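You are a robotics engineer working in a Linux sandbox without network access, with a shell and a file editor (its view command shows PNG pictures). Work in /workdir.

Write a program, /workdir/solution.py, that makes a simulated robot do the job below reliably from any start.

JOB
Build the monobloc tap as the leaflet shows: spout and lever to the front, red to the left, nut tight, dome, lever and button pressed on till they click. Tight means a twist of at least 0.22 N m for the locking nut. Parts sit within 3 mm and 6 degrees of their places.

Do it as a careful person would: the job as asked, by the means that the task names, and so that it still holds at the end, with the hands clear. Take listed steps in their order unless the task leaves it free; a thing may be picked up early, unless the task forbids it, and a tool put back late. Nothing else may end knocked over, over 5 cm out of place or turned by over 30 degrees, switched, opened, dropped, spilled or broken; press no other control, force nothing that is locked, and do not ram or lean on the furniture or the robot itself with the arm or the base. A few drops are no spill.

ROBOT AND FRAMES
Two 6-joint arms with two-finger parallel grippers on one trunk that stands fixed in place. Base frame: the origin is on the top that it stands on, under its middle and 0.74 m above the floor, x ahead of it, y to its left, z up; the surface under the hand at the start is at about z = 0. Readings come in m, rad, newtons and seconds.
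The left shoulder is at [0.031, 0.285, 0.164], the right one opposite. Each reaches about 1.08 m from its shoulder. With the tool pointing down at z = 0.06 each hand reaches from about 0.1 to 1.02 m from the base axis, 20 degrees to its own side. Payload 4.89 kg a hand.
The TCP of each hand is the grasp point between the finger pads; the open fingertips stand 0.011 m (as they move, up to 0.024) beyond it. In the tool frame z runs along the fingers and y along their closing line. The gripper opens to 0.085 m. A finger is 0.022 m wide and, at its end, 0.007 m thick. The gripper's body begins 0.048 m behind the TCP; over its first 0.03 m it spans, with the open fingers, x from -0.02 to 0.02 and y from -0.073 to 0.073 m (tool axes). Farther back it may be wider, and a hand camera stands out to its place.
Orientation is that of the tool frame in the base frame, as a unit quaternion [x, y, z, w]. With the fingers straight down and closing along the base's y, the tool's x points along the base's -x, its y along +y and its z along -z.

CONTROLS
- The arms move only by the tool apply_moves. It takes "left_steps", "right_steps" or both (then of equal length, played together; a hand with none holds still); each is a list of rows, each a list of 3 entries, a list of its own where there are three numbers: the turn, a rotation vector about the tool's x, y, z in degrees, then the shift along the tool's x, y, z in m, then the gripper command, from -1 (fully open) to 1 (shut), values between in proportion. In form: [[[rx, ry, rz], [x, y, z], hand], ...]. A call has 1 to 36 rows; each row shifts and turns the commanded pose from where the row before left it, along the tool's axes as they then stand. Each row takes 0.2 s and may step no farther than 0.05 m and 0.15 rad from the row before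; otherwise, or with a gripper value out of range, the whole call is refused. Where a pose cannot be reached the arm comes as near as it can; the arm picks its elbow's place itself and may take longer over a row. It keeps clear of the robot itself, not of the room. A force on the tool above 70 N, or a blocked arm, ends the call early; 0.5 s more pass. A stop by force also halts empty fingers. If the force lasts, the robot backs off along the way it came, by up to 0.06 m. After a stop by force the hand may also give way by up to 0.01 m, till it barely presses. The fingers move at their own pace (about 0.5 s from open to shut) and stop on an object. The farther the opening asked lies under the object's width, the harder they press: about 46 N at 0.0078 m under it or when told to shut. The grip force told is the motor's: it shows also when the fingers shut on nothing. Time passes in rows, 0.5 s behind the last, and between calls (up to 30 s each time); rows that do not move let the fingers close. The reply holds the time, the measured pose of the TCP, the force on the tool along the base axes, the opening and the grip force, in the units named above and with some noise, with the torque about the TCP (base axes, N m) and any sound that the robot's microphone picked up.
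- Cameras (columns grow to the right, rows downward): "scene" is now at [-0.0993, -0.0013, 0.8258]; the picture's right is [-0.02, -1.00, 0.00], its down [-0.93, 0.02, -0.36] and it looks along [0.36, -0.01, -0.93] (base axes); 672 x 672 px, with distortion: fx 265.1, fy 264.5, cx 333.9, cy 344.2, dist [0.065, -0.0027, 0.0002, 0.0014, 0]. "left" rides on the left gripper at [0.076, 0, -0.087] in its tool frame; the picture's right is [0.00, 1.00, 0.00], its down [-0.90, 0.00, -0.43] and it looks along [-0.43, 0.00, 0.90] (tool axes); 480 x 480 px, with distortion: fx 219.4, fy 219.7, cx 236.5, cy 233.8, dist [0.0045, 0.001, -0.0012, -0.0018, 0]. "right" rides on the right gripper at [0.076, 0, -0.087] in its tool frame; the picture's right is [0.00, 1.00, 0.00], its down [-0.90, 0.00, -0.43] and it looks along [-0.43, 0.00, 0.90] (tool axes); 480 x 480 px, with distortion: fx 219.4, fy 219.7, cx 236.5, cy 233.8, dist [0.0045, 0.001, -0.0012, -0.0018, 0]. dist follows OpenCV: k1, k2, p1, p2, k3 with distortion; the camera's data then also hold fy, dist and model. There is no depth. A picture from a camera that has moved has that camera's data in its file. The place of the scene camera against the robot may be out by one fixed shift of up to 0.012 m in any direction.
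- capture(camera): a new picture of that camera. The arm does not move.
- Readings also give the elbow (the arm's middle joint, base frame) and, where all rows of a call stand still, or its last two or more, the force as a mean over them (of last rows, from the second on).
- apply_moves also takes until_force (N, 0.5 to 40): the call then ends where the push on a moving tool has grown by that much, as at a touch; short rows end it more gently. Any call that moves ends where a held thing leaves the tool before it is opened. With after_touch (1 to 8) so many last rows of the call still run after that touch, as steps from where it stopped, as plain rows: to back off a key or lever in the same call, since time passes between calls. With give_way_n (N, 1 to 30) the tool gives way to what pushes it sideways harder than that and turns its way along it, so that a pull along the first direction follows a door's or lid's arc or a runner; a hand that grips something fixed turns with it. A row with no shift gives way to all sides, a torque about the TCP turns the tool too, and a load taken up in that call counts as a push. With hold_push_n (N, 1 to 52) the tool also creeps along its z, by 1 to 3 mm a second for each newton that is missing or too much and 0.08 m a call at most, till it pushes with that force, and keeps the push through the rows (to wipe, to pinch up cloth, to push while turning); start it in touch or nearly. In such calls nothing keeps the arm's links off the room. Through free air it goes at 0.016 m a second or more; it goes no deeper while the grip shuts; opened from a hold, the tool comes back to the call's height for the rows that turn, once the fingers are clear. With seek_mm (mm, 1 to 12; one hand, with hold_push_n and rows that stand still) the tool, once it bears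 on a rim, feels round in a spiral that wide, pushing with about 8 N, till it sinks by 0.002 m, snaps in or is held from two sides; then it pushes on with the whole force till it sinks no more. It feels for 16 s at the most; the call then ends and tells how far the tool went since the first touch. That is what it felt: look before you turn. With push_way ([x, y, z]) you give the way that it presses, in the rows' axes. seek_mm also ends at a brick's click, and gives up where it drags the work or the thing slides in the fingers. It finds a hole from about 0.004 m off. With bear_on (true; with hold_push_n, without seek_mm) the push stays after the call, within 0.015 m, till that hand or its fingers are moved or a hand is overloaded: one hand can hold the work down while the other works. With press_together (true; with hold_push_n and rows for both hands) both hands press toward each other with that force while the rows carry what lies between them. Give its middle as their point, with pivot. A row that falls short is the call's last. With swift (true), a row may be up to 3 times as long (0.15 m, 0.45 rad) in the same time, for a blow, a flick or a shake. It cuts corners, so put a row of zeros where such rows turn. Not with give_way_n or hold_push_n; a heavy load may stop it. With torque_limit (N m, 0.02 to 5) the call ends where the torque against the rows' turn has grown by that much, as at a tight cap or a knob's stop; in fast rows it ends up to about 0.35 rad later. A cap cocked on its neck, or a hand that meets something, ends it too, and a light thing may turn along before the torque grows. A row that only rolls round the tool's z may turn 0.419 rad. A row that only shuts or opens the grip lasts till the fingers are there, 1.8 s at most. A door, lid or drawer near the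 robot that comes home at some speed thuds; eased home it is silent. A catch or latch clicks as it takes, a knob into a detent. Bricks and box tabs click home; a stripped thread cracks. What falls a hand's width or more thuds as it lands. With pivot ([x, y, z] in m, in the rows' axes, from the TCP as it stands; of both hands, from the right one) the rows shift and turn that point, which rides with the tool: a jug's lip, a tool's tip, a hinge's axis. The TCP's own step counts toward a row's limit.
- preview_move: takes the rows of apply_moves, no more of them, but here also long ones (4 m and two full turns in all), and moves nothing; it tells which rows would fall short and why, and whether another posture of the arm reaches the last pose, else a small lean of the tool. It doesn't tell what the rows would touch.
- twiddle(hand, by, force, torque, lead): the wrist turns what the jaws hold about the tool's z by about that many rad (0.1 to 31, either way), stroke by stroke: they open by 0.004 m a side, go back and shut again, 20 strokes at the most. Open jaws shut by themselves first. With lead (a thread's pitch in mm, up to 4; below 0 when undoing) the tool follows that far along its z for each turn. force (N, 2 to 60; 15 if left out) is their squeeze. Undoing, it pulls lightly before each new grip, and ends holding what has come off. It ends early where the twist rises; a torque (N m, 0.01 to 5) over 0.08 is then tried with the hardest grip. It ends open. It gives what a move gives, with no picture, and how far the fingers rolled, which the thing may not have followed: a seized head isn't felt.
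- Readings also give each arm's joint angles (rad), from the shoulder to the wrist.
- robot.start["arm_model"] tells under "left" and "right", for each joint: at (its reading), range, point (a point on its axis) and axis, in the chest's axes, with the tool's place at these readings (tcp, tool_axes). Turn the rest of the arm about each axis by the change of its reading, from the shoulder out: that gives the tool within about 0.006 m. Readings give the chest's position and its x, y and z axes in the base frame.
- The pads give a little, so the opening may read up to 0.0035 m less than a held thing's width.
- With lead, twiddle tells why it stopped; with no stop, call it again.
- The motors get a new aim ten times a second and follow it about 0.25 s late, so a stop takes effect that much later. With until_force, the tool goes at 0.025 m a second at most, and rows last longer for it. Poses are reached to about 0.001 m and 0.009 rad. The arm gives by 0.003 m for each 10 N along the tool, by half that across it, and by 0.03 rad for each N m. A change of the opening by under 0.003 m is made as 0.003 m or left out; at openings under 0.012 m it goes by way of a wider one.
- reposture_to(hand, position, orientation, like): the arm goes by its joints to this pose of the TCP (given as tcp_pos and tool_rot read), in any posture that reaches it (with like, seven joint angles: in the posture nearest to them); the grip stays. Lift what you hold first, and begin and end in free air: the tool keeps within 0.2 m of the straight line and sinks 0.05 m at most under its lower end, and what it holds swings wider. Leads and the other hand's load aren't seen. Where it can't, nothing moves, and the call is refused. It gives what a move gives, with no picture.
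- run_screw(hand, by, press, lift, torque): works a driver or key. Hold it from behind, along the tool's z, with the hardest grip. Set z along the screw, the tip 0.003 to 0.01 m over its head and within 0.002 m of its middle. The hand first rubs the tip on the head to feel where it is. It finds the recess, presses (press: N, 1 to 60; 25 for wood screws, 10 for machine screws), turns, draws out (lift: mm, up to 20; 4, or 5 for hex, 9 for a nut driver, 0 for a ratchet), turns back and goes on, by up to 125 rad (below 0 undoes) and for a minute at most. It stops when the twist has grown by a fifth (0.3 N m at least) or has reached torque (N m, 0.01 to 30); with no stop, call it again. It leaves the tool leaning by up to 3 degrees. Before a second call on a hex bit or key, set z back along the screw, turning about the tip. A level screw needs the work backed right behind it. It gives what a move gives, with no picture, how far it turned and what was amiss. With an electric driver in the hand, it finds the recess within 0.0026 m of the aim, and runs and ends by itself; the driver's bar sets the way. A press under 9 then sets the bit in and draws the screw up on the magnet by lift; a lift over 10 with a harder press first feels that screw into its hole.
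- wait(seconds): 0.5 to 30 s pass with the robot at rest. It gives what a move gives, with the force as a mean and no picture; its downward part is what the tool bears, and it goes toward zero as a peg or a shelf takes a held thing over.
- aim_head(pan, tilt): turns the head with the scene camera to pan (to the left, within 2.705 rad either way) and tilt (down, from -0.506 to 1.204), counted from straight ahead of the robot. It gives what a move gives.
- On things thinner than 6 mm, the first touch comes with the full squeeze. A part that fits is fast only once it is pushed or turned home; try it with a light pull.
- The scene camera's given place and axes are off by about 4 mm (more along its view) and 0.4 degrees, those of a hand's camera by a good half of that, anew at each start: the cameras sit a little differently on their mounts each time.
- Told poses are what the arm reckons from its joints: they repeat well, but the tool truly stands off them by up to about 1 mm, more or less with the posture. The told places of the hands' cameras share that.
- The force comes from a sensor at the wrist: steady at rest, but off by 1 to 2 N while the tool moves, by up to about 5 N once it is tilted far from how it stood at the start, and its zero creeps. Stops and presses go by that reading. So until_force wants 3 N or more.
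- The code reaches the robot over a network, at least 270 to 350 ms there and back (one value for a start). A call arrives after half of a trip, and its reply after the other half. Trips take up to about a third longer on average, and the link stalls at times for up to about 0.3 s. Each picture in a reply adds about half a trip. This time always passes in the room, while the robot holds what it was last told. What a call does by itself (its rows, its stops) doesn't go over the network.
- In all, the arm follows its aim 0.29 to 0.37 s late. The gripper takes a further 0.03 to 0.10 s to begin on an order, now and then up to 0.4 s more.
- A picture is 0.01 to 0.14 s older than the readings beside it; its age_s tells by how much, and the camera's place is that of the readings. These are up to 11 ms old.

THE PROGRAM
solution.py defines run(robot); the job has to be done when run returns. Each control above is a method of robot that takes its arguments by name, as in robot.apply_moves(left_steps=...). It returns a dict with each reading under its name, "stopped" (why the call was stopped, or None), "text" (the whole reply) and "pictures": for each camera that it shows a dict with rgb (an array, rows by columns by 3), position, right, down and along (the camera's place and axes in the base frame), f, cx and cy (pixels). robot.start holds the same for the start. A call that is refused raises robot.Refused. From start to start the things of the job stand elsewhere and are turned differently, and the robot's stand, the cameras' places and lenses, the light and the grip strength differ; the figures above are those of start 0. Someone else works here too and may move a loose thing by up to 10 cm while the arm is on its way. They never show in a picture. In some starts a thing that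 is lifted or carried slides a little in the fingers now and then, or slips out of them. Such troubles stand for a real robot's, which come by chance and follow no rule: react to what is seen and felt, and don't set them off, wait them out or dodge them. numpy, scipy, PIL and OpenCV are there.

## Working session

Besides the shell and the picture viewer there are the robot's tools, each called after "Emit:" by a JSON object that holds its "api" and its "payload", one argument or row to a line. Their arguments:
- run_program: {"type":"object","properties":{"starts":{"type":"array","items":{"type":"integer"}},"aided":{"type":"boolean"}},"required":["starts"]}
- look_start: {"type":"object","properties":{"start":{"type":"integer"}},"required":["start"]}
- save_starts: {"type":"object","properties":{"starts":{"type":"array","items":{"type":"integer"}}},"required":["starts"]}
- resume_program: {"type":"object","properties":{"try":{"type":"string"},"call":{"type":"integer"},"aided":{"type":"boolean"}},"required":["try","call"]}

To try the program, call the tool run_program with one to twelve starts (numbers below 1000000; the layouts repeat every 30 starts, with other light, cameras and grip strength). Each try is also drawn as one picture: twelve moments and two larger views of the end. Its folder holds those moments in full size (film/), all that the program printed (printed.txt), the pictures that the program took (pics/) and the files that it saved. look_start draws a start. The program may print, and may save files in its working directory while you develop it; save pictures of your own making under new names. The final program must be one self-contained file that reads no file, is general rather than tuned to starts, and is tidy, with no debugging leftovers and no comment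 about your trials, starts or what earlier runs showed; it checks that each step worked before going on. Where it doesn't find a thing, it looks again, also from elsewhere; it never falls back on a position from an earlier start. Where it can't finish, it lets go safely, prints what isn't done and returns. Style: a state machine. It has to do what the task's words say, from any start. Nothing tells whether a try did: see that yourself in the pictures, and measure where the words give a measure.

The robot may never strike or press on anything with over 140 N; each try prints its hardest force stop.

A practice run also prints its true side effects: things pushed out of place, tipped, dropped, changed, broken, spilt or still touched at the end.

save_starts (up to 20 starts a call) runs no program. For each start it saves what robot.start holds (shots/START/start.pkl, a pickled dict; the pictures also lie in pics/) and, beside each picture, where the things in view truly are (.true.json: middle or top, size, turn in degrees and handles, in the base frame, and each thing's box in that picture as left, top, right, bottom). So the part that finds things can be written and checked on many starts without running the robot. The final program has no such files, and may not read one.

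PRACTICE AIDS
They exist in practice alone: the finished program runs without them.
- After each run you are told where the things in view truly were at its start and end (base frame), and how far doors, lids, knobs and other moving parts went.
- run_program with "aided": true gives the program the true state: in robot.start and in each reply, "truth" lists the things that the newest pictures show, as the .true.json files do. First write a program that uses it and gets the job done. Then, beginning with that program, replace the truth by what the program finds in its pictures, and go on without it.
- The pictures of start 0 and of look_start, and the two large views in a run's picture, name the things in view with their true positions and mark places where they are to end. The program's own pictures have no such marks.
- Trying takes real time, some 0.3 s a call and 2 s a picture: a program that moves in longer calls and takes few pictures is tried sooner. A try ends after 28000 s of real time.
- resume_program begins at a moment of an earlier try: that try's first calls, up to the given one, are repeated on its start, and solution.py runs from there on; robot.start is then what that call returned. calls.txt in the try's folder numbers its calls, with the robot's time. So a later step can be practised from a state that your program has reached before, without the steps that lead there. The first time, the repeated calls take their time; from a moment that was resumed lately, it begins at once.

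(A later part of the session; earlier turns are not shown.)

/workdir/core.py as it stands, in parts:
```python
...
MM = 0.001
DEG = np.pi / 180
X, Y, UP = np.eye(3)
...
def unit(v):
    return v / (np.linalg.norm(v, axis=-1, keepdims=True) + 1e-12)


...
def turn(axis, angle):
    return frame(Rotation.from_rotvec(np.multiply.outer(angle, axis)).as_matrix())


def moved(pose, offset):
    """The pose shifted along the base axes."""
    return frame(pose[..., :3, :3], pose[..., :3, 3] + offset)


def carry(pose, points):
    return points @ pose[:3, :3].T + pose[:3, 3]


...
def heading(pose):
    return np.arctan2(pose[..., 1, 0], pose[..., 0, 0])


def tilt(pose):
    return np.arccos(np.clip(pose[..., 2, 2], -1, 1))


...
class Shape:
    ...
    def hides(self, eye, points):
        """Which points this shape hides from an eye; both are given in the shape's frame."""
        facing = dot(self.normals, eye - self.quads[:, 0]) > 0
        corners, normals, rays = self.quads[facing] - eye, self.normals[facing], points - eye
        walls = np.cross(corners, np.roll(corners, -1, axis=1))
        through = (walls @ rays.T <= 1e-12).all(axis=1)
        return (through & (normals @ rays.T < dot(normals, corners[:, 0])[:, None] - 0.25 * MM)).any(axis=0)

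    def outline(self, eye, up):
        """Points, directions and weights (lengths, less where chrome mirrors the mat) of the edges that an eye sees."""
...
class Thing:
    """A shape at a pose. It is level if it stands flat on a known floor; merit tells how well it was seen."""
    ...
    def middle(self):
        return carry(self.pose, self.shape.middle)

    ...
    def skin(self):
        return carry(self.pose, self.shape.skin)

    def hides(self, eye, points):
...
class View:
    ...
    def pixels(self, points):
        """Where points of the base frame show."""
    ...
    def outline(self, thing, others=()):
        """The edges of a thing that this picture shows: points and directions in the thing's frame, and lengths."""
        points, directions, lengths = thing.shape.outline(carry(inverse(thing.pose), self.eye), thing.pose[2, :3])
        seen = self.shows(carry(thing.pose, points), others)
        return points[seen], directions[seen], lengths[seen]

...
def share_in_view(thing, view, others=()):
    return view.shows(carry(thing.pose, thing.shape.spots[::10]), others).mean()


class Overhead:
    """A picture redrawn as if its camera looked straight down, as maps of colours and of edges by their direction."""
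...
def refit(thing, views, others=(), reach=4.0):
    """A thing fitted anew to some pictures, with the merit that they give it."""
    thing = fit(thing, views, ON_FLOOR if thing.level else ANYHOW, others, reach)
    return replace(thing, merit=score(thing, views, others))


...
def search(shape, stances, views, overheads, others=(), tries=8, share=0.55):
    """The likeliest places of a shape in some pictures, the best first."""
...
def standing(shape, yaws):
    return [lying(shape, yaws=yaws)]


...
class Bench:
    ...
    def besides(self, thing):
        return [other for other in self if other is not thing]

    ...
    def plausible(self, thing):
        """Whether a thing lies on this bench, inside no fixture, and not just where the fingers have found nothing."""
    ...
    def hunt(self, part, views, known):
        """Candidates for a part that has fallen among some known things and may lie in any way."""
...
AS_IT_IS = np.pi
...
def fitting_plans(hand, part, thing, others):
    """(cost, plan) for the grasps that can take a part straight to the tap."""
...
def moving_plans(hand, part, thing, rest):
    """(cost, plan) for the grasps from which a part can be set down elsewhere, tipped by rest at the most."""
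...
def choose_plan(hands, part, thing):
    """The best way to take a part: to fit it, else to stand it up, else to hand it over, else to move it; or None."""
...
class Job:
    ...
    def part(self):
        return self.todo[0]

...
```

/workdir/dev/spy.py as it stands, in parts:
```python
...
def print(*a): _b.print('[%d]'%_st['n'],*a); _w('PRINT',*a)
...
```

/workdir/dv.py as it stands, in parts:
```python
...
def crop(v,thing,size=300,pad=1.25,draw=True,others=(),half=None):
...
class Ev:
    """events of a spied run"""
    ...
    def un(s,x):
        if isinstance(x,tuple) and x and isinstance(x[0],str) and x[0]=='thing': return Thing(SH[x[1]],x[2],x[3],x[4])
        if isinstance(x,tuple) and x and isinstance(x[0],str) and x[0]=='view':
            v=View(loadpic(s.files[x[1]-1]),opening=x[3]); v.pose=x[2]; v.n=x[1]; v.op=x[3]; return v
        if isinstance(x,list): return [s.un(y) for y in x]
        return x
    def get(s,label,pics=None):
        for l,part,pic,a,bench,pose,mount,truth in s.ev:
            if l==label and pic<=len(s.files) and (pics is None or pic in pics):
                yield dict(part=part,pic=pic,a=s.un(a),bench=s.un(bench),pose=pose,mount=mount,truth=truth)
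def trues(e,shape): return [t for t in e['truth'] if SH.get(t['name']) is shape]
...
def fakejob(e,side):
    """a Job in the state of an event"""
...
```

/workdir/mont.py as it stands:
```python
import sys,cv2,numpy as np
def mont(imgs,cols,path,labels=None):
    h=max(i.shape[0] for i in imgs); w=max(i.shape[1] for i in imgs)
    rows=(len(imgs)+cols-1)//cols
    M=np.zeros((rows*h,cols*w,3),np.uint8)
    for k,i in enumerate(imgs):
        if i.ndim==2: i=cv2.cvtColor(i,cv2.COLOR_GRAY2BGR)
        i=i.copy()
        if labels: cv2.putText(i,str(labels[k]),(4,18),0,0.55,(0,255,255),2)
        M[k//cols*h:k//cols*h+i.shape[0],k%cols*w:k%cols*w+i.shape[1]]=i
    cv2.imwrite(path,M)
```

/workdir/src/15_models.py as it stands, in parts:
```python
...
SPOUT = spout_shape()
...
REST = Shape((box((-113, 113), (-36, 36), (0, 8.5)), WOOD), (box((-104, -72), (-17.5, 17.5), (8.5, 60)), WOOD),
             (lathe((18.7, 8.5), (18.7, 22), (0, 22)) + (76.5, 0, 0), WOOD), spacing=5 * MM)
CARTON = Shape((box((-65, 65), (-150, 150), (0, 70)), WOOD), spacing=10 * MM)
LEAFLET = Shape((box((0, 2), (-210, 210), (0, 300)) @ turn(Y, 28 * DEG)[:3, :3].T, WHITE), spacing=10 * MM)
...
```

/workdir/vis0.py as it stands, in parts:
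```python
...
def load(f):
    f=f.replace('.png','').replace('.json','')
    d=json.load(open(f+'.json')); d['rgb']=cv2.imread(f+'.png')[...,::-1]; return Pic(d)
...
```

View /tmp/m.png

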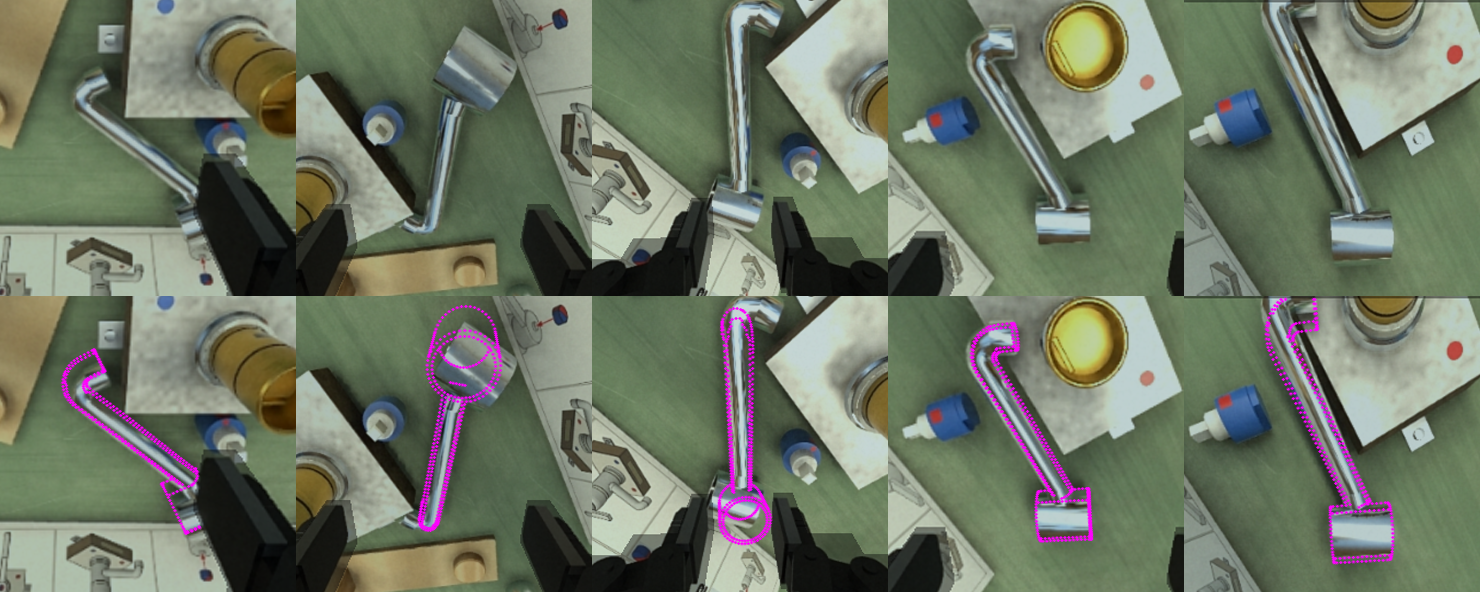

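```bash
cd /workdir && cat > /tmp/c8.py <<'EOF'
from dv import *
st=pickle.load(open('/workdir/shots/0/start.pkl','rb'))
print([np.round(j['range'],2).tolist() for j in st['arm_model']['right']['joints']] if 'joints' in st['arm_model']['right'] else st['arm_model']['right'].keys())
for run,pic,side in(('026_start13',74,'r'),('026_start16',54,'r')):
    e=list(Ev(run).get('scan',pics=(pic,)))[-1]; job=fakejob(e,side); t=job.target; part=job.part
    for h in job.hands: h.aim=h.pose=h.rest
    for h in job.hands:
        print(run,h.name,len(fitting_plans(h,part,t,job.bench.besides(t))),[len(moving_plans(h,part,t,r)) for r in (*part.rests,AS_IT_IS)])
    t0=time.time(); p=choose_plan(job.hands,part,t); print(p and (p.hand.name,p.hold.middle,np.round(tilt(t.pose@p.grasp)/DEG)),time.time()-t0)
EOF
./py /tmp/c8.py
```

```text
dict_keys(['at', 'range', 'point', 'axis', 'slides', 'tcp', 'tool_axes'])
026_start13 left 0 [0, 0]
026_start13 right 0 [35, 238]
('right', (0, 0, 24), np.float64(134.0)) 1.4930765628814697
026_start16 left 0 [0, 0]
026_start16 right 0 [0, 0]
None 14.280471086502075
```

```bash
cd /workdir && cat > /tmp/c9.py <<'EOF'
from dv import *
def f(x): return '(%s y%.0f t%.0f m%.2f)'%(np.round(x.middle/MM),heading(x.pose)/DEG,tilt(x.pose)/DEG,x.merit)
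ims=[]
for run,pic in(('026_start16',49),('026_start14',45),('026_start14',61)):
    E=Ev(run); e=list(E.get('scan',pics=(pic,)))[-1]; job=fakejob(e,'r'); part=job.part; V=e['a'][0]; b=job.bench
    known=[t for t in b.loose if t.shape is not SPOUT]; solid=b.fixtures+b.built
    print(run,[ (np.round(np.array(t['centre'])/MM),t['yaw']+90,t['tilt']) for t in trues(e,SPOUT)])
    H=sorted(b.hunt(part,V,known),key=lambda t:-t.merit)[:5]
    for t in H: print('  hunt',f(t),'-> full',f(refit(t,V,solid)))
    O=[Overhead(v) for v in V]
    for st in part.odd_stances:
        S=search(SPOUT,[st],V,O,solid); print('  side full',[f(t) for t in S[:2]])
        ims+=[crop(v,S[0],250) for v in V] if S else [np.zeros((250,250,3),np.uint8)]*2
cv2.imwrite('/tmp/m.png',np.vstack([np.hstack(ims[i:i+4]) for i in range(0,len(ims),4)]))
EOF
./py /tmp/c9.py
```

```text
026_start16 [(array([ 438., -128.,   19.]), 118.0, 90)]
  hunt ([ 436. -126.   18.] y26 t87 m0.59) -> full ([ 436. -126.   20.] y26 t87 m0.57)
  hunt ([ 443. -119.   27.] y50 t22 m0.45) -> full ([ 443. -120.   23.] y47 t21 m0.41)
  hunt ([ 431. -132.   27.] y47 t21 m0.36) -> full ([ 433. -132.   24.] y48 t24 m0.34)
  hunt ([ 436. -130.   24.] y-156 t85 m0.32) -> full ([ 437. -130.   23.] y-155 t83 m0.32)
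  hunt ([ 417. -151.   19.] y-157 t97 m0.31) -> full ([ 418. -151.   19.] y-156 t97 m0.31)
  side full ['([ 436. -125.   20.] y26 t87 m0.57)', '([ 447. -113.   22.] y30 t107 m0.43)']
  side full ['([ 438. -128.   23.] y74 t85 m0.29)', '([ 449. -117.   22.] y74 t84 m0.27)']
026_start14 [(array([ 427., -363.,   19.]), 232.0, 90)]
  hunt ([ 428. -365.   17.] y-37 t88 m0.40) -> full ([ 428. -365.   16.] y-38 t88 m0.40)
  hunt ([ 546. -481.   32.] y-90 t22 m0.33) -> full ([ 545. -479.   34.] y-90 t22 m0.30)
  hunt ([ 430. -376.   14.] y-38 t97 m0.27) -> full ([ 430. -374.   10.] y-38 t102 m0.32)
  hunt ([ 547. -460.   32.] y-92 t21 m0.27) -> full ([ 548. -460.   32.] y-94 t23 m0.16)
  hunt ([ 431. -374.   27.] y-60 t21 m0.24) -> full ([ 435. -375.   26.] y-61 t24 m0.24)
  side full ['([ 556. -442.   17.] y67 t96 m0.18)', '([ 430. -367.   19.] y-68 t93 m0.17)']
  side full ['([ 428. -365.   17.] y-37 t88 m0.40)', '([ 430. -376.   14.] y-38 t97 m0.27)']
026_start14 [(array([ 519., -368.,   58.]), 251.0, 93)]
  hunt ([ 527. -365.   28.] y-30 t19 m0.18) -> full ([ 526. -365.   31.] y-32 t20 m0.19)
  hunt ([ 513. -353.   21.] y-8 t90 m0.18) -> full ([ 514. -351.   20.] y-6 t81 m0.17)
  hunt ([ 554. -468.   21.] y84 t28 m0.17) -> full ([ 554. -467.   21.] y83 t29 m0.19)
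  hunt ([ 529. -359.   18.] y-55 t82 m0.17) -> full ([ 529. -360.   17.] y-57 t76 m0.15)
  hunt ([ 551. -377.   19.] y-8 t92 m0.16) -> full ([ 552. -376.   19.] y-9 t89 m0.18)
  side full ['([ 529. -359.   18.] y-55 t82 m0.17)', '([ 552. -443.   19.] y63 t90 m0.16)']
  side full ['([ 513. -353.   21.] y-8 t90 m0.18)', '([ 551. -377.   19.] y-8 t92 m0.16)']
```

View /tmp/m.png

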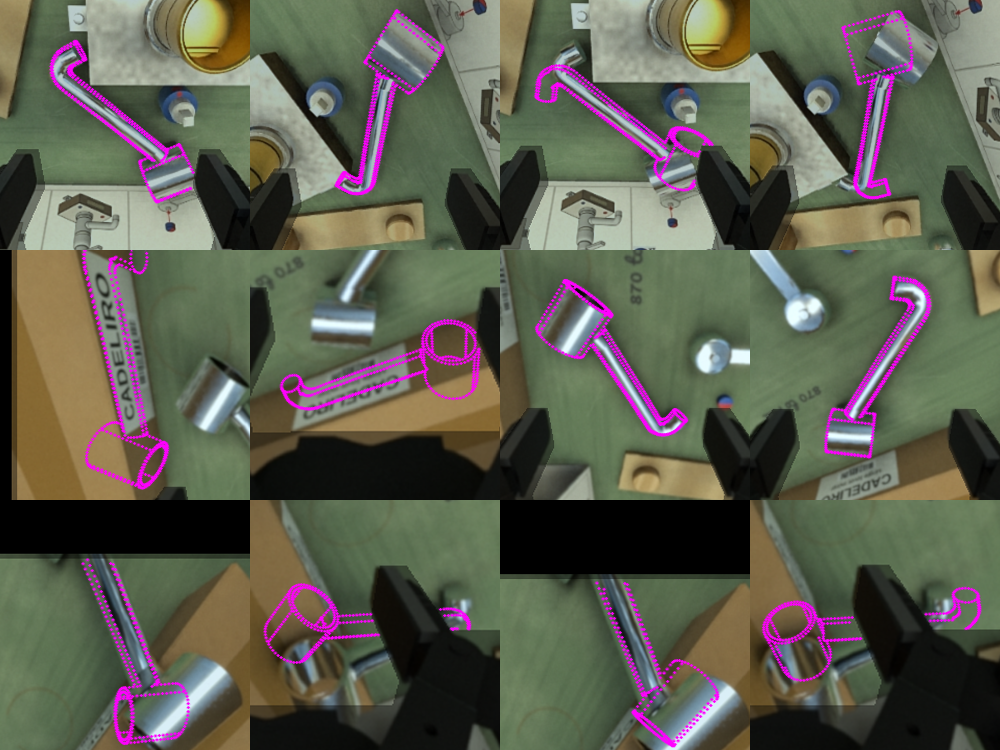

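```bash
cd /workdir && cat > /tmp/c10.py <<'EOF'
from dv import *
for run in sorted(glob.glob('runs/02[0-6]_*')):
    if not os.path.exists(run+'/events.pkl'): continue
    E=Ev(os.path.basename(run))
    ev=[x for x in E.ev if x[0]=='scan']
    if not ev: continue
    B=E.un(ev[0][4]); tap=B[0].pose[:3,3]; s=run[5:]
    for nm,sh in(('carton',CARTON),('leaflet',LEAFLET),('rest',REST)):
        t=[x for x in B if x.shape is sh]
        s+='  %s %s'%(nm,'-' if not t else '%s y%.0f m%.2f'%(np.round((t[0].middle-tap)[:2]/MM),heading(t[0].pose)/DEG,t[0].merit))
    print(s, 'tap',np.round(tap[:2]/MM))
E=Ev('026_start16'); e=list(E.get('scan',pics=(49,)))[-1]; job=fakejob(e,'r'); b=job.bench; V=e['a'][0]
t=max(b.hunt(job.part,V,[t for t in b.loose if t.shape is not SPOUT]),key=lambda t:t.merit)
points = carry(t.pose, t.shape.spots[::5]); points = points + 2 * MM * (UP + unit(t.middle - points))
print(b.plausible(t),[o.hides(t.middle+3*UP,points).mean() for o in b.fixtures],b.fixtures[1].pose[:3,3], t.skin.max(0))
EOF
./py /tmp/c10.py
```

```text
020_start0  carton [ 277. -428.] y-3 m0.35  leaflet [197.  31.] y8 m0.61  rest [ -50. -206.] y-0 m0.43 tap [ 379. -135.]
020_start1  carton [ 272. -429.] y-3 m0.36  leaflet [238.   8.] y-4 m0.77  rest [  11. -150.] y-10 m0.39 tap [380. -35.]
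020_start2  carton [ 275. -432.] y-3 m0.40  leaflet [227. -12.] y-5 m0.60  rest [ -16. -178.] y24 m0.41 tap [379. -35.]
020_start3  carton [ 276. -430.] y-3 m0.35  leaflet [261.  -1.] y-0 m0.73  rest [  36. -199.] y-0 m0.49 tap [280.  15.]
020_start5  carton [ 275. -429.] y-3 m0.38  leaflet [260.  -1.] y0 m0.77  rest [  16. -213.] y1 m0.45 tap [380. -35.]
020_start6  carton [ 276. -431.] y-3 m0.39  leaflet [262. -43.] y0 m0.71  rest [  39. -209.] y2 m0.45 tap [ 380. -135.]
021_start37  carton [ 272. -431.] y-3 m0.38  leaflet [249.  -5.] y-1 m0.80  rest [ -17. -142.] y9 m0.36 tap [380.  15.]
021_start38  carton [ 275. -432.] y-3 m0.40  leaflet [262.  23.] y-0 m0.54  rest [  52. -195.] y-3 m0.43 tap [379. -85.]
021_start39  carton [ 272. -432.] y-3 m0.42  leaflet [251.  -5.] y0 m0.70  rest [  35. -183.] y5 m0.44 tap [380. -35.]
021_start41  carton [ 279. -433.] y-2 m0.36  leaflet [233.  26.] y-9 m0.62  rest [ -82. -149.] y157 m0.40 tap [330. -85.]
022_start12  carton [ 270. -431.] y-3 m0.39  leaflet [249.  43.] y-1 m0.68  rest [ -26. -165.] y-11 m0.44 tap [279. -35.]
022_start7  carton [ 275. -427.] y-3 m0.39  leaflet [250.  -2.] y-0 m0.64  rest [ -15. -139.] y9 m0.35 tap [380.  15.]
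023_start100  carton [ 276. -428.] y-3 m0.40  leaflet [255. -34.] y2 m0.73  rest [ -48. -152.] y179 m0.35 tap [381.  64.]
023_start101  carton [ 273. -430.] y-3 m0.34  leaflet [231.  25.] y-9 m0.61  rest [ -83. -147.] y157 m0.44 tap [329. -85.]
023_start102  carton [ 272. -429.] y-3 m0.40  leaflet [253.  45.] y-1 m0.66  rest [ -20. -164.] y-11 m0.41 tap [280. -35.]
023_start103  carton [ 273. -430.] y-3 m0.41  leaflet [259. -11.] y0 m0.52  rest [  44. -171.] y27 m0.41 tap [379. -35.]
023_start104  carton [ 275. -433.] y-3 m0.38  leaflet [220.  33.] y1 m0.58  rest [  -9. -156.] y-10 m0.39 tap [331. -35.]
023_start105  carton [ 276. -435.] y-3 m0.36  leaflet [220. -23.] y-2 m0.54  rest [   2. -153.] y-12 m0.59 tap [281. -85.]
023_start106  carton [ 272. -428.] y-3 m0.33  leaflet [224. -37.] y1 m0.75  rest [ -16. -163.] y-22 m0.45 tap [329. -85.]
023_start107  carton [ 273. -426.] y-3 m0.36  leaflet [246. -47.] y0 m0.63  rest [ -21. -192.] y-8 m0.38 tap [380. -35.]
024_start19  carton [ 274. -430.] y-3 m0.42  leaflet [225. -23.] y1 m0.79  rest [   5. -150.] y1 m0.45 tap [379. -35.]
024_start7  carton [ 275. -427.] y-3 m0.39  leaflet [250.  -2.] y-0 m0.64  rest [ -15. -139.] y9 m0.35 tap [380.  15.]
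025_start22  carton [ 278. -432.] y-3 m0.34  leaflet [261.  -0.] y-0 m0.70  rest [  35. -202.] y-1 m0.39 tap [380. -35.]
025_start24  carton [ 273. -430.] y-3 m0.34  leaflet [260.  -0.] y-0 m0.80  rest [  37. -143.] y21 m0.44 tap [280. -85.]
025_start26  carton [ 275. -435.] y-3 m0.36  leaflet [245. -38.] y1 m0.62  rest [   9. -166.] y11 m0.47 tap [330. -85.]
025_start9  carton [ 278. -432.] y-3 m0.40  leaflet [255.  -8.] y0 m0.76  rest [  39. -184.] y5 m0.52 tap [380. -36.]
026_start11  carton [ 276. -428.] y-3 m0.37  leaflet [232.  26.] y-9 m0.64  rest [ -81. -146.] y157 m0.42 tap [330. -85.]
026_start13  carton [399. 778.] y-0 m0.27  leaflet [259.   2.] y0 m0.43  rest [  45. -176.] y26 m0.31 tap [380. -35.]
026_start14  carton [ 402. -582.] y0 m0.35  leaflet [218.  30.] y1 m0.69  rest [  -8. -153.] y-10 m0.45 tap [330. -35.]
026_start16  carton [ 273. -434.] y-3 m0.44  leaflet [230. -47.] y2 m0.45  rest [ -12. -166.] y-22 m0.48 tap [329. -84.]
026_start26  carton [ 275. -435.] y-3 m0.36  leaflet [245. -38.] y1 m0.61  rest [   9. -166.] y11 m0.47 tap [330. -85.]
False [np.float64(0.0), np.float64(0.22), np.float64(0.0), np.float64(0.0)] [ 0.48856474 -0.13254532  0.0010552 ] [ 0.52835261 -0.04122413  0.05317117]
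```

```bash
cd /workdir && cat > /tmp/c11.py <<'EOF'
from dv import *
st=pickle.load(open('/workdir/shots/0/start.pkl','rb')); print(np.round(st['arm_model']['right']['range'],2).tolist())
def f(x): return '(%s y%.0f m%.2f)'%(np.round(x.middle[:2]/MM),heading(x.pose)/DEG,x.merit)
ims=[]
for run in('026_start13','026_start14','026_start16'):
    E=Ev(run); e=next(E.get('scan')); V=e['a'][0]; B=e['bench']; O=[Overhead(v) for v in V]; tap=B[0].pose[:3,3]
    true=refit(Thing(CARTON,moved(turn(UP,-3*DEG),tap+[.275,-.43,0])),[v for v in V if share_in_view(Thing(CARTON,moved(turn(UP,-3*DEG),tap+[.275,-.43,0])),v)>.1],B[:2])
    print(run,'true',f(true),[round(share_in_view(true,v),2) for v in V])
    for tries in(12,40):
        t0=time.time(); S=search(CARTON,standing(CARTON,50),V,O,B[:2],tries,.1); print(tries,[f(t) for t in S[:5]],time.time()-t0)
    for v in V[2:3]:
        im=np.clip(v.rgb[...,::-1],0,255).astype(np.uint8).copy()
        for q in v.pixels(carry(true.pose,v.outline(true)[0])): cv2.circle(im,tuple(np.int32(q)),1,(255,0,255),-1)
        ims.append(im)
cv2.imwrite('/tmp/m.png',np.hstack(ims))
for run in sorted(glob.glob('runs/02[0-6]_*')):
    if not os.path.exists(run+'/events.pkl'): continue
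    E=Ev(os.path.basename(run)); e=next(E.get('scan'),None)
    if not e: continue
    V=e['a'][0]; B=e['bench']; r=[x for x in B if x.shape is REST][0]; sp=[x for x in B if x.shape is SPOUT]; o=[x for x in B if x is not r]
    U=[v for v in V if share_in_view(r,v)>.55]
    c=[refit(Thing(REST,r.pose@turn(UP,a)),U,o,reach=6) for a in(0,np.pi)]
    print(run[5:],f(c[0]),f(c[1]),'spout',[f(s) for s in sp],'FLIP' if c[1].merit>c[0].merit else '')
EOF
./py /tmp/c11.py
```

```text
[[-2.97, 2.97], [-1.66, 1.95], [0.0, 0.0], [0.03, 2.86], [-1.15, 4.76], [-2.97, 2.97], [-3.05, 3.05]]
026_start13 true ([ 653. -464.] y-3 m0.21) [np.float64(0.0), np.float64(0.08), np.float64(0.88), np.float64(0.26)]
12 ['([ 653. -464.] y-3 m0.21)', '([ 665. -254.] y-3 m0.21)', '([ 525. -432.] y-3 m0.15)', '([775. 288.] y-0 m0.14)', '([473. -49.] y-0 m0.12)'] 1.1505815982818604
40 ['([ 657. -397.] y-3 m0.21)', '([ 653. -464.] y-3 m0.21)', '([ 665. -254.] y-3 m0.21)', '([776. 704.] y1 m0.19)', '([776. 637.] y-0 m0.19)'] 1.541170597076416
026_start14 true ([ 605. -464.] y-3 m0.31) [np.float64(0.0), np.float64(0.08), np.float64(0.96), np.float64(0.36)]
12 ['([ 732. -615.] y-0 m0.36)', '([ 604. -463.] y-3 m0.29)', '([731. 585.] y0 m0.25)', '([731. 605.] y0 m0.23)', '([ 596. -584.] y-4 m0.20)'] 0.9743850231170654
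40 ['([ 732. -615.] y-0 m0.36)', '([ 604. -463.] y-3 m0.29)', '([731. 585.] y0 m0.25)', '([731. 605.] y0 m0.23)', '([ 596. -584.] y-4 m0.20)'] 0.9834089279174805
026_start16 true ([ 602. -514.] y-3 m0.42) [np.float64(0.0), np.float64(0.04), np.float64(0.88), np.float64(0.26)]
12 ['([ 602. -515.] y-3 m0.43)', '([ 602. -514.] y-3 m0.43)', '([ 601. -539.] y-3 m0.34)', '([ 600. -547.] y-3 m0.31)', '([ 598. -588.] y-3 m0.30)'] 0.9002184867858887
40 ['([ 602. -515.] y-3 m0.43)', '([ 602. -514.] y-3 m0.43)', '([ 601. -539.] y-3 m0.34)', '([ 600. -547.] y-3 m0.31)', '([ 598. -588.] y-3 m0.30)'] 0.9703397750854492
020_start0 ([ 330. -343.] y-0 m0.56) ([ 330. -343.] y180 m0.48) spout ['([ 332. -344.] y1 m0.55)'] 
020_start1 ([ 392. -185.] y-10 m0.57) ([ 392. -185.] y170 m0.47) spout ['([ 393. -185.] y-11 m0.51)'] 
020_start2 ([ 364. -212.] y24 m0.61) ([ 364. -212.] y-156 m0.52) spout ['([ 365. -212.] y25 m0.51)'] 
020_start3 ([ 312. -184.] y-0 m0.73) ([ 312. -184.] y180 m0.50) spout ['([ 332. -186.] y119 m0.50)'] 
020_start5 ([ 395. -249.] y1 m0.62) ([ 394. -249.] y-179 m0.42) spout ['([ 401. -241.] y41 m0.59)'] 
020_start6 ([ 419. -341.] y3 m0.52) ([ 419. -341.] y-177 m0.49) spout ['([ 426. -348.] y6 m0.66)'] 
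021_start37 ([ 364. -128.] y9 m0.52) ([ 365. -128.] y-171 m0.44) spout ['([ 366. -127.] y8 m0.52)'] 
021_start38 ([ 432. -276.] y-3 m0.65) ([ 432. -276.] y177 m0.57) spout ['([ 434. -276.] y-3 m0.52)'] 
021_start39 ([ 416. -217.] y5 m0.65) ([ 413. -217.] y-175 m0.42) spout ['([ 424. -187.] y-129 m0.58)'] 
021_start41 ([ 249. -232.] y157 m0.54) ([ 249. -232.] y-23 m0.61) spout ['([ 250. -233.] y-22 m0.53)'] FLIP
022_start12 ([ 258. -199.] y-11 m0.63) ([ 258. -199.] y169 m0.56) spout ['([ 260. -199.] y-11 m0.65)'] 
022_start7 ([ 364. -127.] y9 m0.51) ([ 364. -127.] y-171 m0.44) spout ['([ 365. -127.] y8 m0.55)'] 
023_start100 ([332. -93.] y180 m0.41) ([333. -93.] y-0 m0.49) spout ['([334. -90.] y-1 m0.55)'] FLIP
023_start101 ([ 246. -233.] y157 m0.60) ([ 246. -233.] y-23 m0.70) spout ['([ 248. -232.] y-23 m0.62)'] FLIP
023_start102 ([ 258. -200.] y-11 m0.65) ([ 259. -200.] y169 m0.55) spout ['([ 260. -199.] y-11 m0.62)'] 
023_start103 ([ 425. -205.] y26 m0.56) ([ 425. -205.] y-154 m0.49) spout ['([ 426. -204.] y26 m0.53)'] 
023_start104 ([ 322. -187.] y-10 m0.64) ([ 322. -187.] y170 m0.56) spout ['([ 324. -187.] y-10 m0.56)'] 
023_start105 ([ 279. -235.] y-12 m0.73) ([ 279. -235.] y167 m0.51) spout ['([ 274. -248.] y-39 m0.62)'] 
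023_start106 ([ 318. -247.] y-22 m0.65) ([ 318. -247.] y158 m0.56) spout ['([ 320. -248.] y-22 m0.59)'] 
023_start107 ([ 359. -230.] y-8 m0.65) ([ 358. -230.] y172 m0.54) spout ['([ 361. -230.] y-7 m0.56)'] 
024_start19 ([ 385. -184.] y1 m0.65) ([ 385. -184.] y-179 m0.54) spout ['([ 386. -184.] y1 m0.58)'] 
024_start7 ([ 364. -127.] y9 m0.52) ([ 364. -126.] y-171 m0.45) spout ['([ 365. -127.] y9 m0.56)'] 
025_start22 ([ 413. -235.] y-1 m0.60) ([ 413. -235.] y179 m0.41) spout ['([ 417. -241.] y57 m0.55)'] 
025_start24 ([ 316. -228.] y21 m0.60) ([ 316. -228.] y-159 m0.53) spout ['([ 319. -228.] y21 m0.55)'] 
025_start26 ([ 340. -248.] y11 m0.65) ([ 340. -248.] y-169 m0.52) spout ['([ 341. -247.] y11 m0.60)'] 
025_start9 ([ 417. -217.] y5 m0.62) ([ 415. -217.] y-175 m0.42) spout ['([ 425. -187.] y-128 m0.60)'] 
026_start11 ([ 247. -230.] y157 m0.57) ([ 248. -230.] y-23 m0.68) spout ['([ 249. -231.] y-23 m0.62)'] FLIP
026_start13 ([ 425. -205.] y27 m0.42) ([ 425. -205.] y-154 m0.34) spout ['([ 426. -204.] y26 m0.44)'] 
026_start14 ([ 322. -186.] y-10 m0.64) ([ 322. -186.] y170 m0.54) spout ['([ 324. -186.] y-10 m0.53)'] 
026_start16 ([ 317. -247.] y-22 m0.69) ([ 318. -248.] y158 m0.58) spout ['([ 318. -248.] y-22 m0.59)'] 
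026_start26 ([ 340. -248.] y11 m0.64) ([ 340. -248.] y-169 m0.53) spout ['([ 341. -247.] y11 m0.60)'] 
```

View /tmp/m.png

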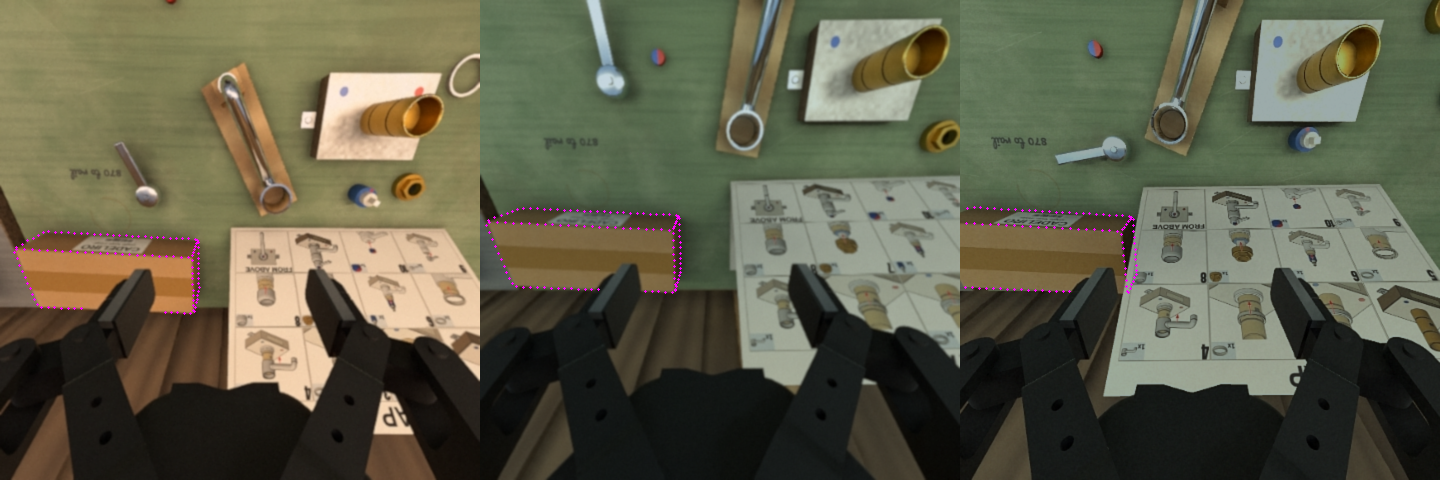

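```bash
cd /workdir && cat > /tmp/c12.py <<'EOF'
from dv import *
def est(rgb):
    red,green,blue=np.moveaxis(rgb,-1,0)
    m=(green>1.03*red)&(green>1.12*blue)&(green>40)
    return np.median(rgb[m],axis=0) if m.sum()>2000 else np.zeros(3),m.mean()
def mode(rgb):
    p=rgb[::3,::3].reshape(-1,3); p=p[p[:,1]>40]; c=np.log(p[:,[0,2]]/p[:,1:2]+1e-3)
    H,a,b=np.histogram2d(*c.T,bins=(np.arange(-.4,.06,.01),np.arange(-.6,-.1,.01)))
    H=cv2.GaussianBlur(H,(0,0),2); i,j=np.unravel_index(H.argmax(),H.shape); pk=np.array([a[i],b[j]])+.005
    m=np.abs(c-pk).max(1)<.05
    return np.median(p[m],axis=0),m.mean()
rows=[]
for d in sorted(glob.glob('shots/*'))+sorted(glob.glob('runs/023*')):
    for cam in('left','right'):
        fs=glob.glob(d+'/pics/000_%s.png'%cam)
        if not fs: continue
        rgb=cv2.GaussianBlur(cv2.imread(fs[0])[...,::-1].astype(np.float32),(0,0),.5)
        (a,sa),(b,sb)=est(rgb),mode(rgb); ch=lambda x:np.log(x[[0,2]]/x[1]+1e-6)
        rows.append((d,cam,*ch(a),a[1],sa,*ch(b),b[1],sb))
rows.sort(key=lambda r:-r[6])
for r in rows[:8]+rows[-5:]: print(r[0],r[1],*['%.2f'%x for x in r[2:]])
R=np.array([r[2:] for r in rows]); print(R.min(0).round(2),R.max(0).round(2),R.std(0).round(3))
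E=Ev('026_start13')
for f in E.files[:8]:
    rgb=cv2.GaussianBlur(cv2.imread(f)[...,::-1].astype(np.float32),(0,0),.5); print(est(rgb),mode(rgb))
EOF
./py /tmp/c12.py
```

```text
shots/24 left -0.13 -0.23 118.79 0.28 0.04 -0.17 177.18 0.24
shots/26 left -0.14 -0.26 124.71 0.27 0.04 -0.19 190.01 0.25
shots/29 right -0.10 -0.34 107.08 0.26 0.03 -0.13 153.46 0.30
shots/13 right nan nan 0.00 0.00 0.03 -0.40 132.35 0.39
shots/7 left -0.15 -0.23 100.75 0.32 0.03 -0.16 158.42 0.23
shots/14 right -0.11 -0.35 124.80 0.25 0.03 -0.14 174.39 0.33
shots/29 left -0.10 -0.35 104.71 0.36 0.02 -0.12 151.63 0.21
shots/13 left -0.04 -0.36 124.56 0.05 0.00 -0.35 137.84 0.46
runs/023_start107 right -0.15 -0.25 133.87 0.32 -0.15 -0.25 134.29 0.41
shots/5 left -0.16 -0.20 130.81 0.36 -0.16 -0.20 131.14 0.46
shots/15 right -0.17 -0.25 142.29 0.23 -0.17 -0.25 142.86 0.26
shots/5 right -0.21 -0.20 128.69 0.32 -0.21 -0.20 129.40 0.37
shots/23 right -0.32 -0.13 122.96 0.18 -0.33 -0.12 124.18 0.29
[  nan   nan  0.    0.   -0.33 -0.4  75.18  0.21] [        nan         nan  1.5644e+02  4.9000e-01  4.0000e-02 -1.2000e-01
  1.9001e+02  6.2000e-01] [   nan    nan 18.8    0.081  0.054  0.051 19.041  0.076]
(array([120.82388 , 125.34508 ,  86.467415], dtype=float32), np.float64(0.04247829861111111)) (array([127.39246, 128.40427,  89.88166], dtype=float32), np.float64(0.5734240503066852))
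(array([128.7235 , 133.58264,  92.53706], dtype=float32), np.float64(0.08115451388888889)) (array([136.27577 , 138.33302 ,  96.966805], dtype=float32), np.float64(0.6956813720425664))
(array([0., 0., 0.]), np.float64(2.170138888888889e-05)) (array([133.71452 , 129.23691 ,  87.023895], dtype=float32), np.float64(0.5129115722185582))
(array([0., 0., 0.]), np.float64(0.0006163194444444444)) (array([134.01181, 130.0595 ,  87.08382], dtype=float32), np.float64(0.7300010295480284))
(array([0., 0., 0.]), np.float64(0.0006814236111111112)) (array([120.11778, 117.08379,  77.82132], dtype=float32), np.float64(0.6078803094737921))
(array([0., 0., 0.]), np.float64(0.002990451388888889)) (array([137.01306, 132.20155,  88.77436], dtype=float32), np.float64(0.6493095656540296))
(array([0., 0., 0.]), np.float64(0.0031901041666666666)) (array([129.51144, 124.71297,  83.19186], dtype=float32), np.float64(0.6018794523316324))
(array([125.53571 , 130.35904 ,  91.083405], dtype=float32), np.float64(0.08051215277777778)) (array([136.15431 , 137.5025  ,  96.191605], dtype=float32), np.float64(0.6035658366584171))/tmp/c12.py:18: RuntimeWarning: invalid value encountered in divide
  (a,sa),(b,sb)=est(rgb),mode(rgb); ch=lambda x:np.log(x[[0,2]]/x[1]+1e-6)
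```

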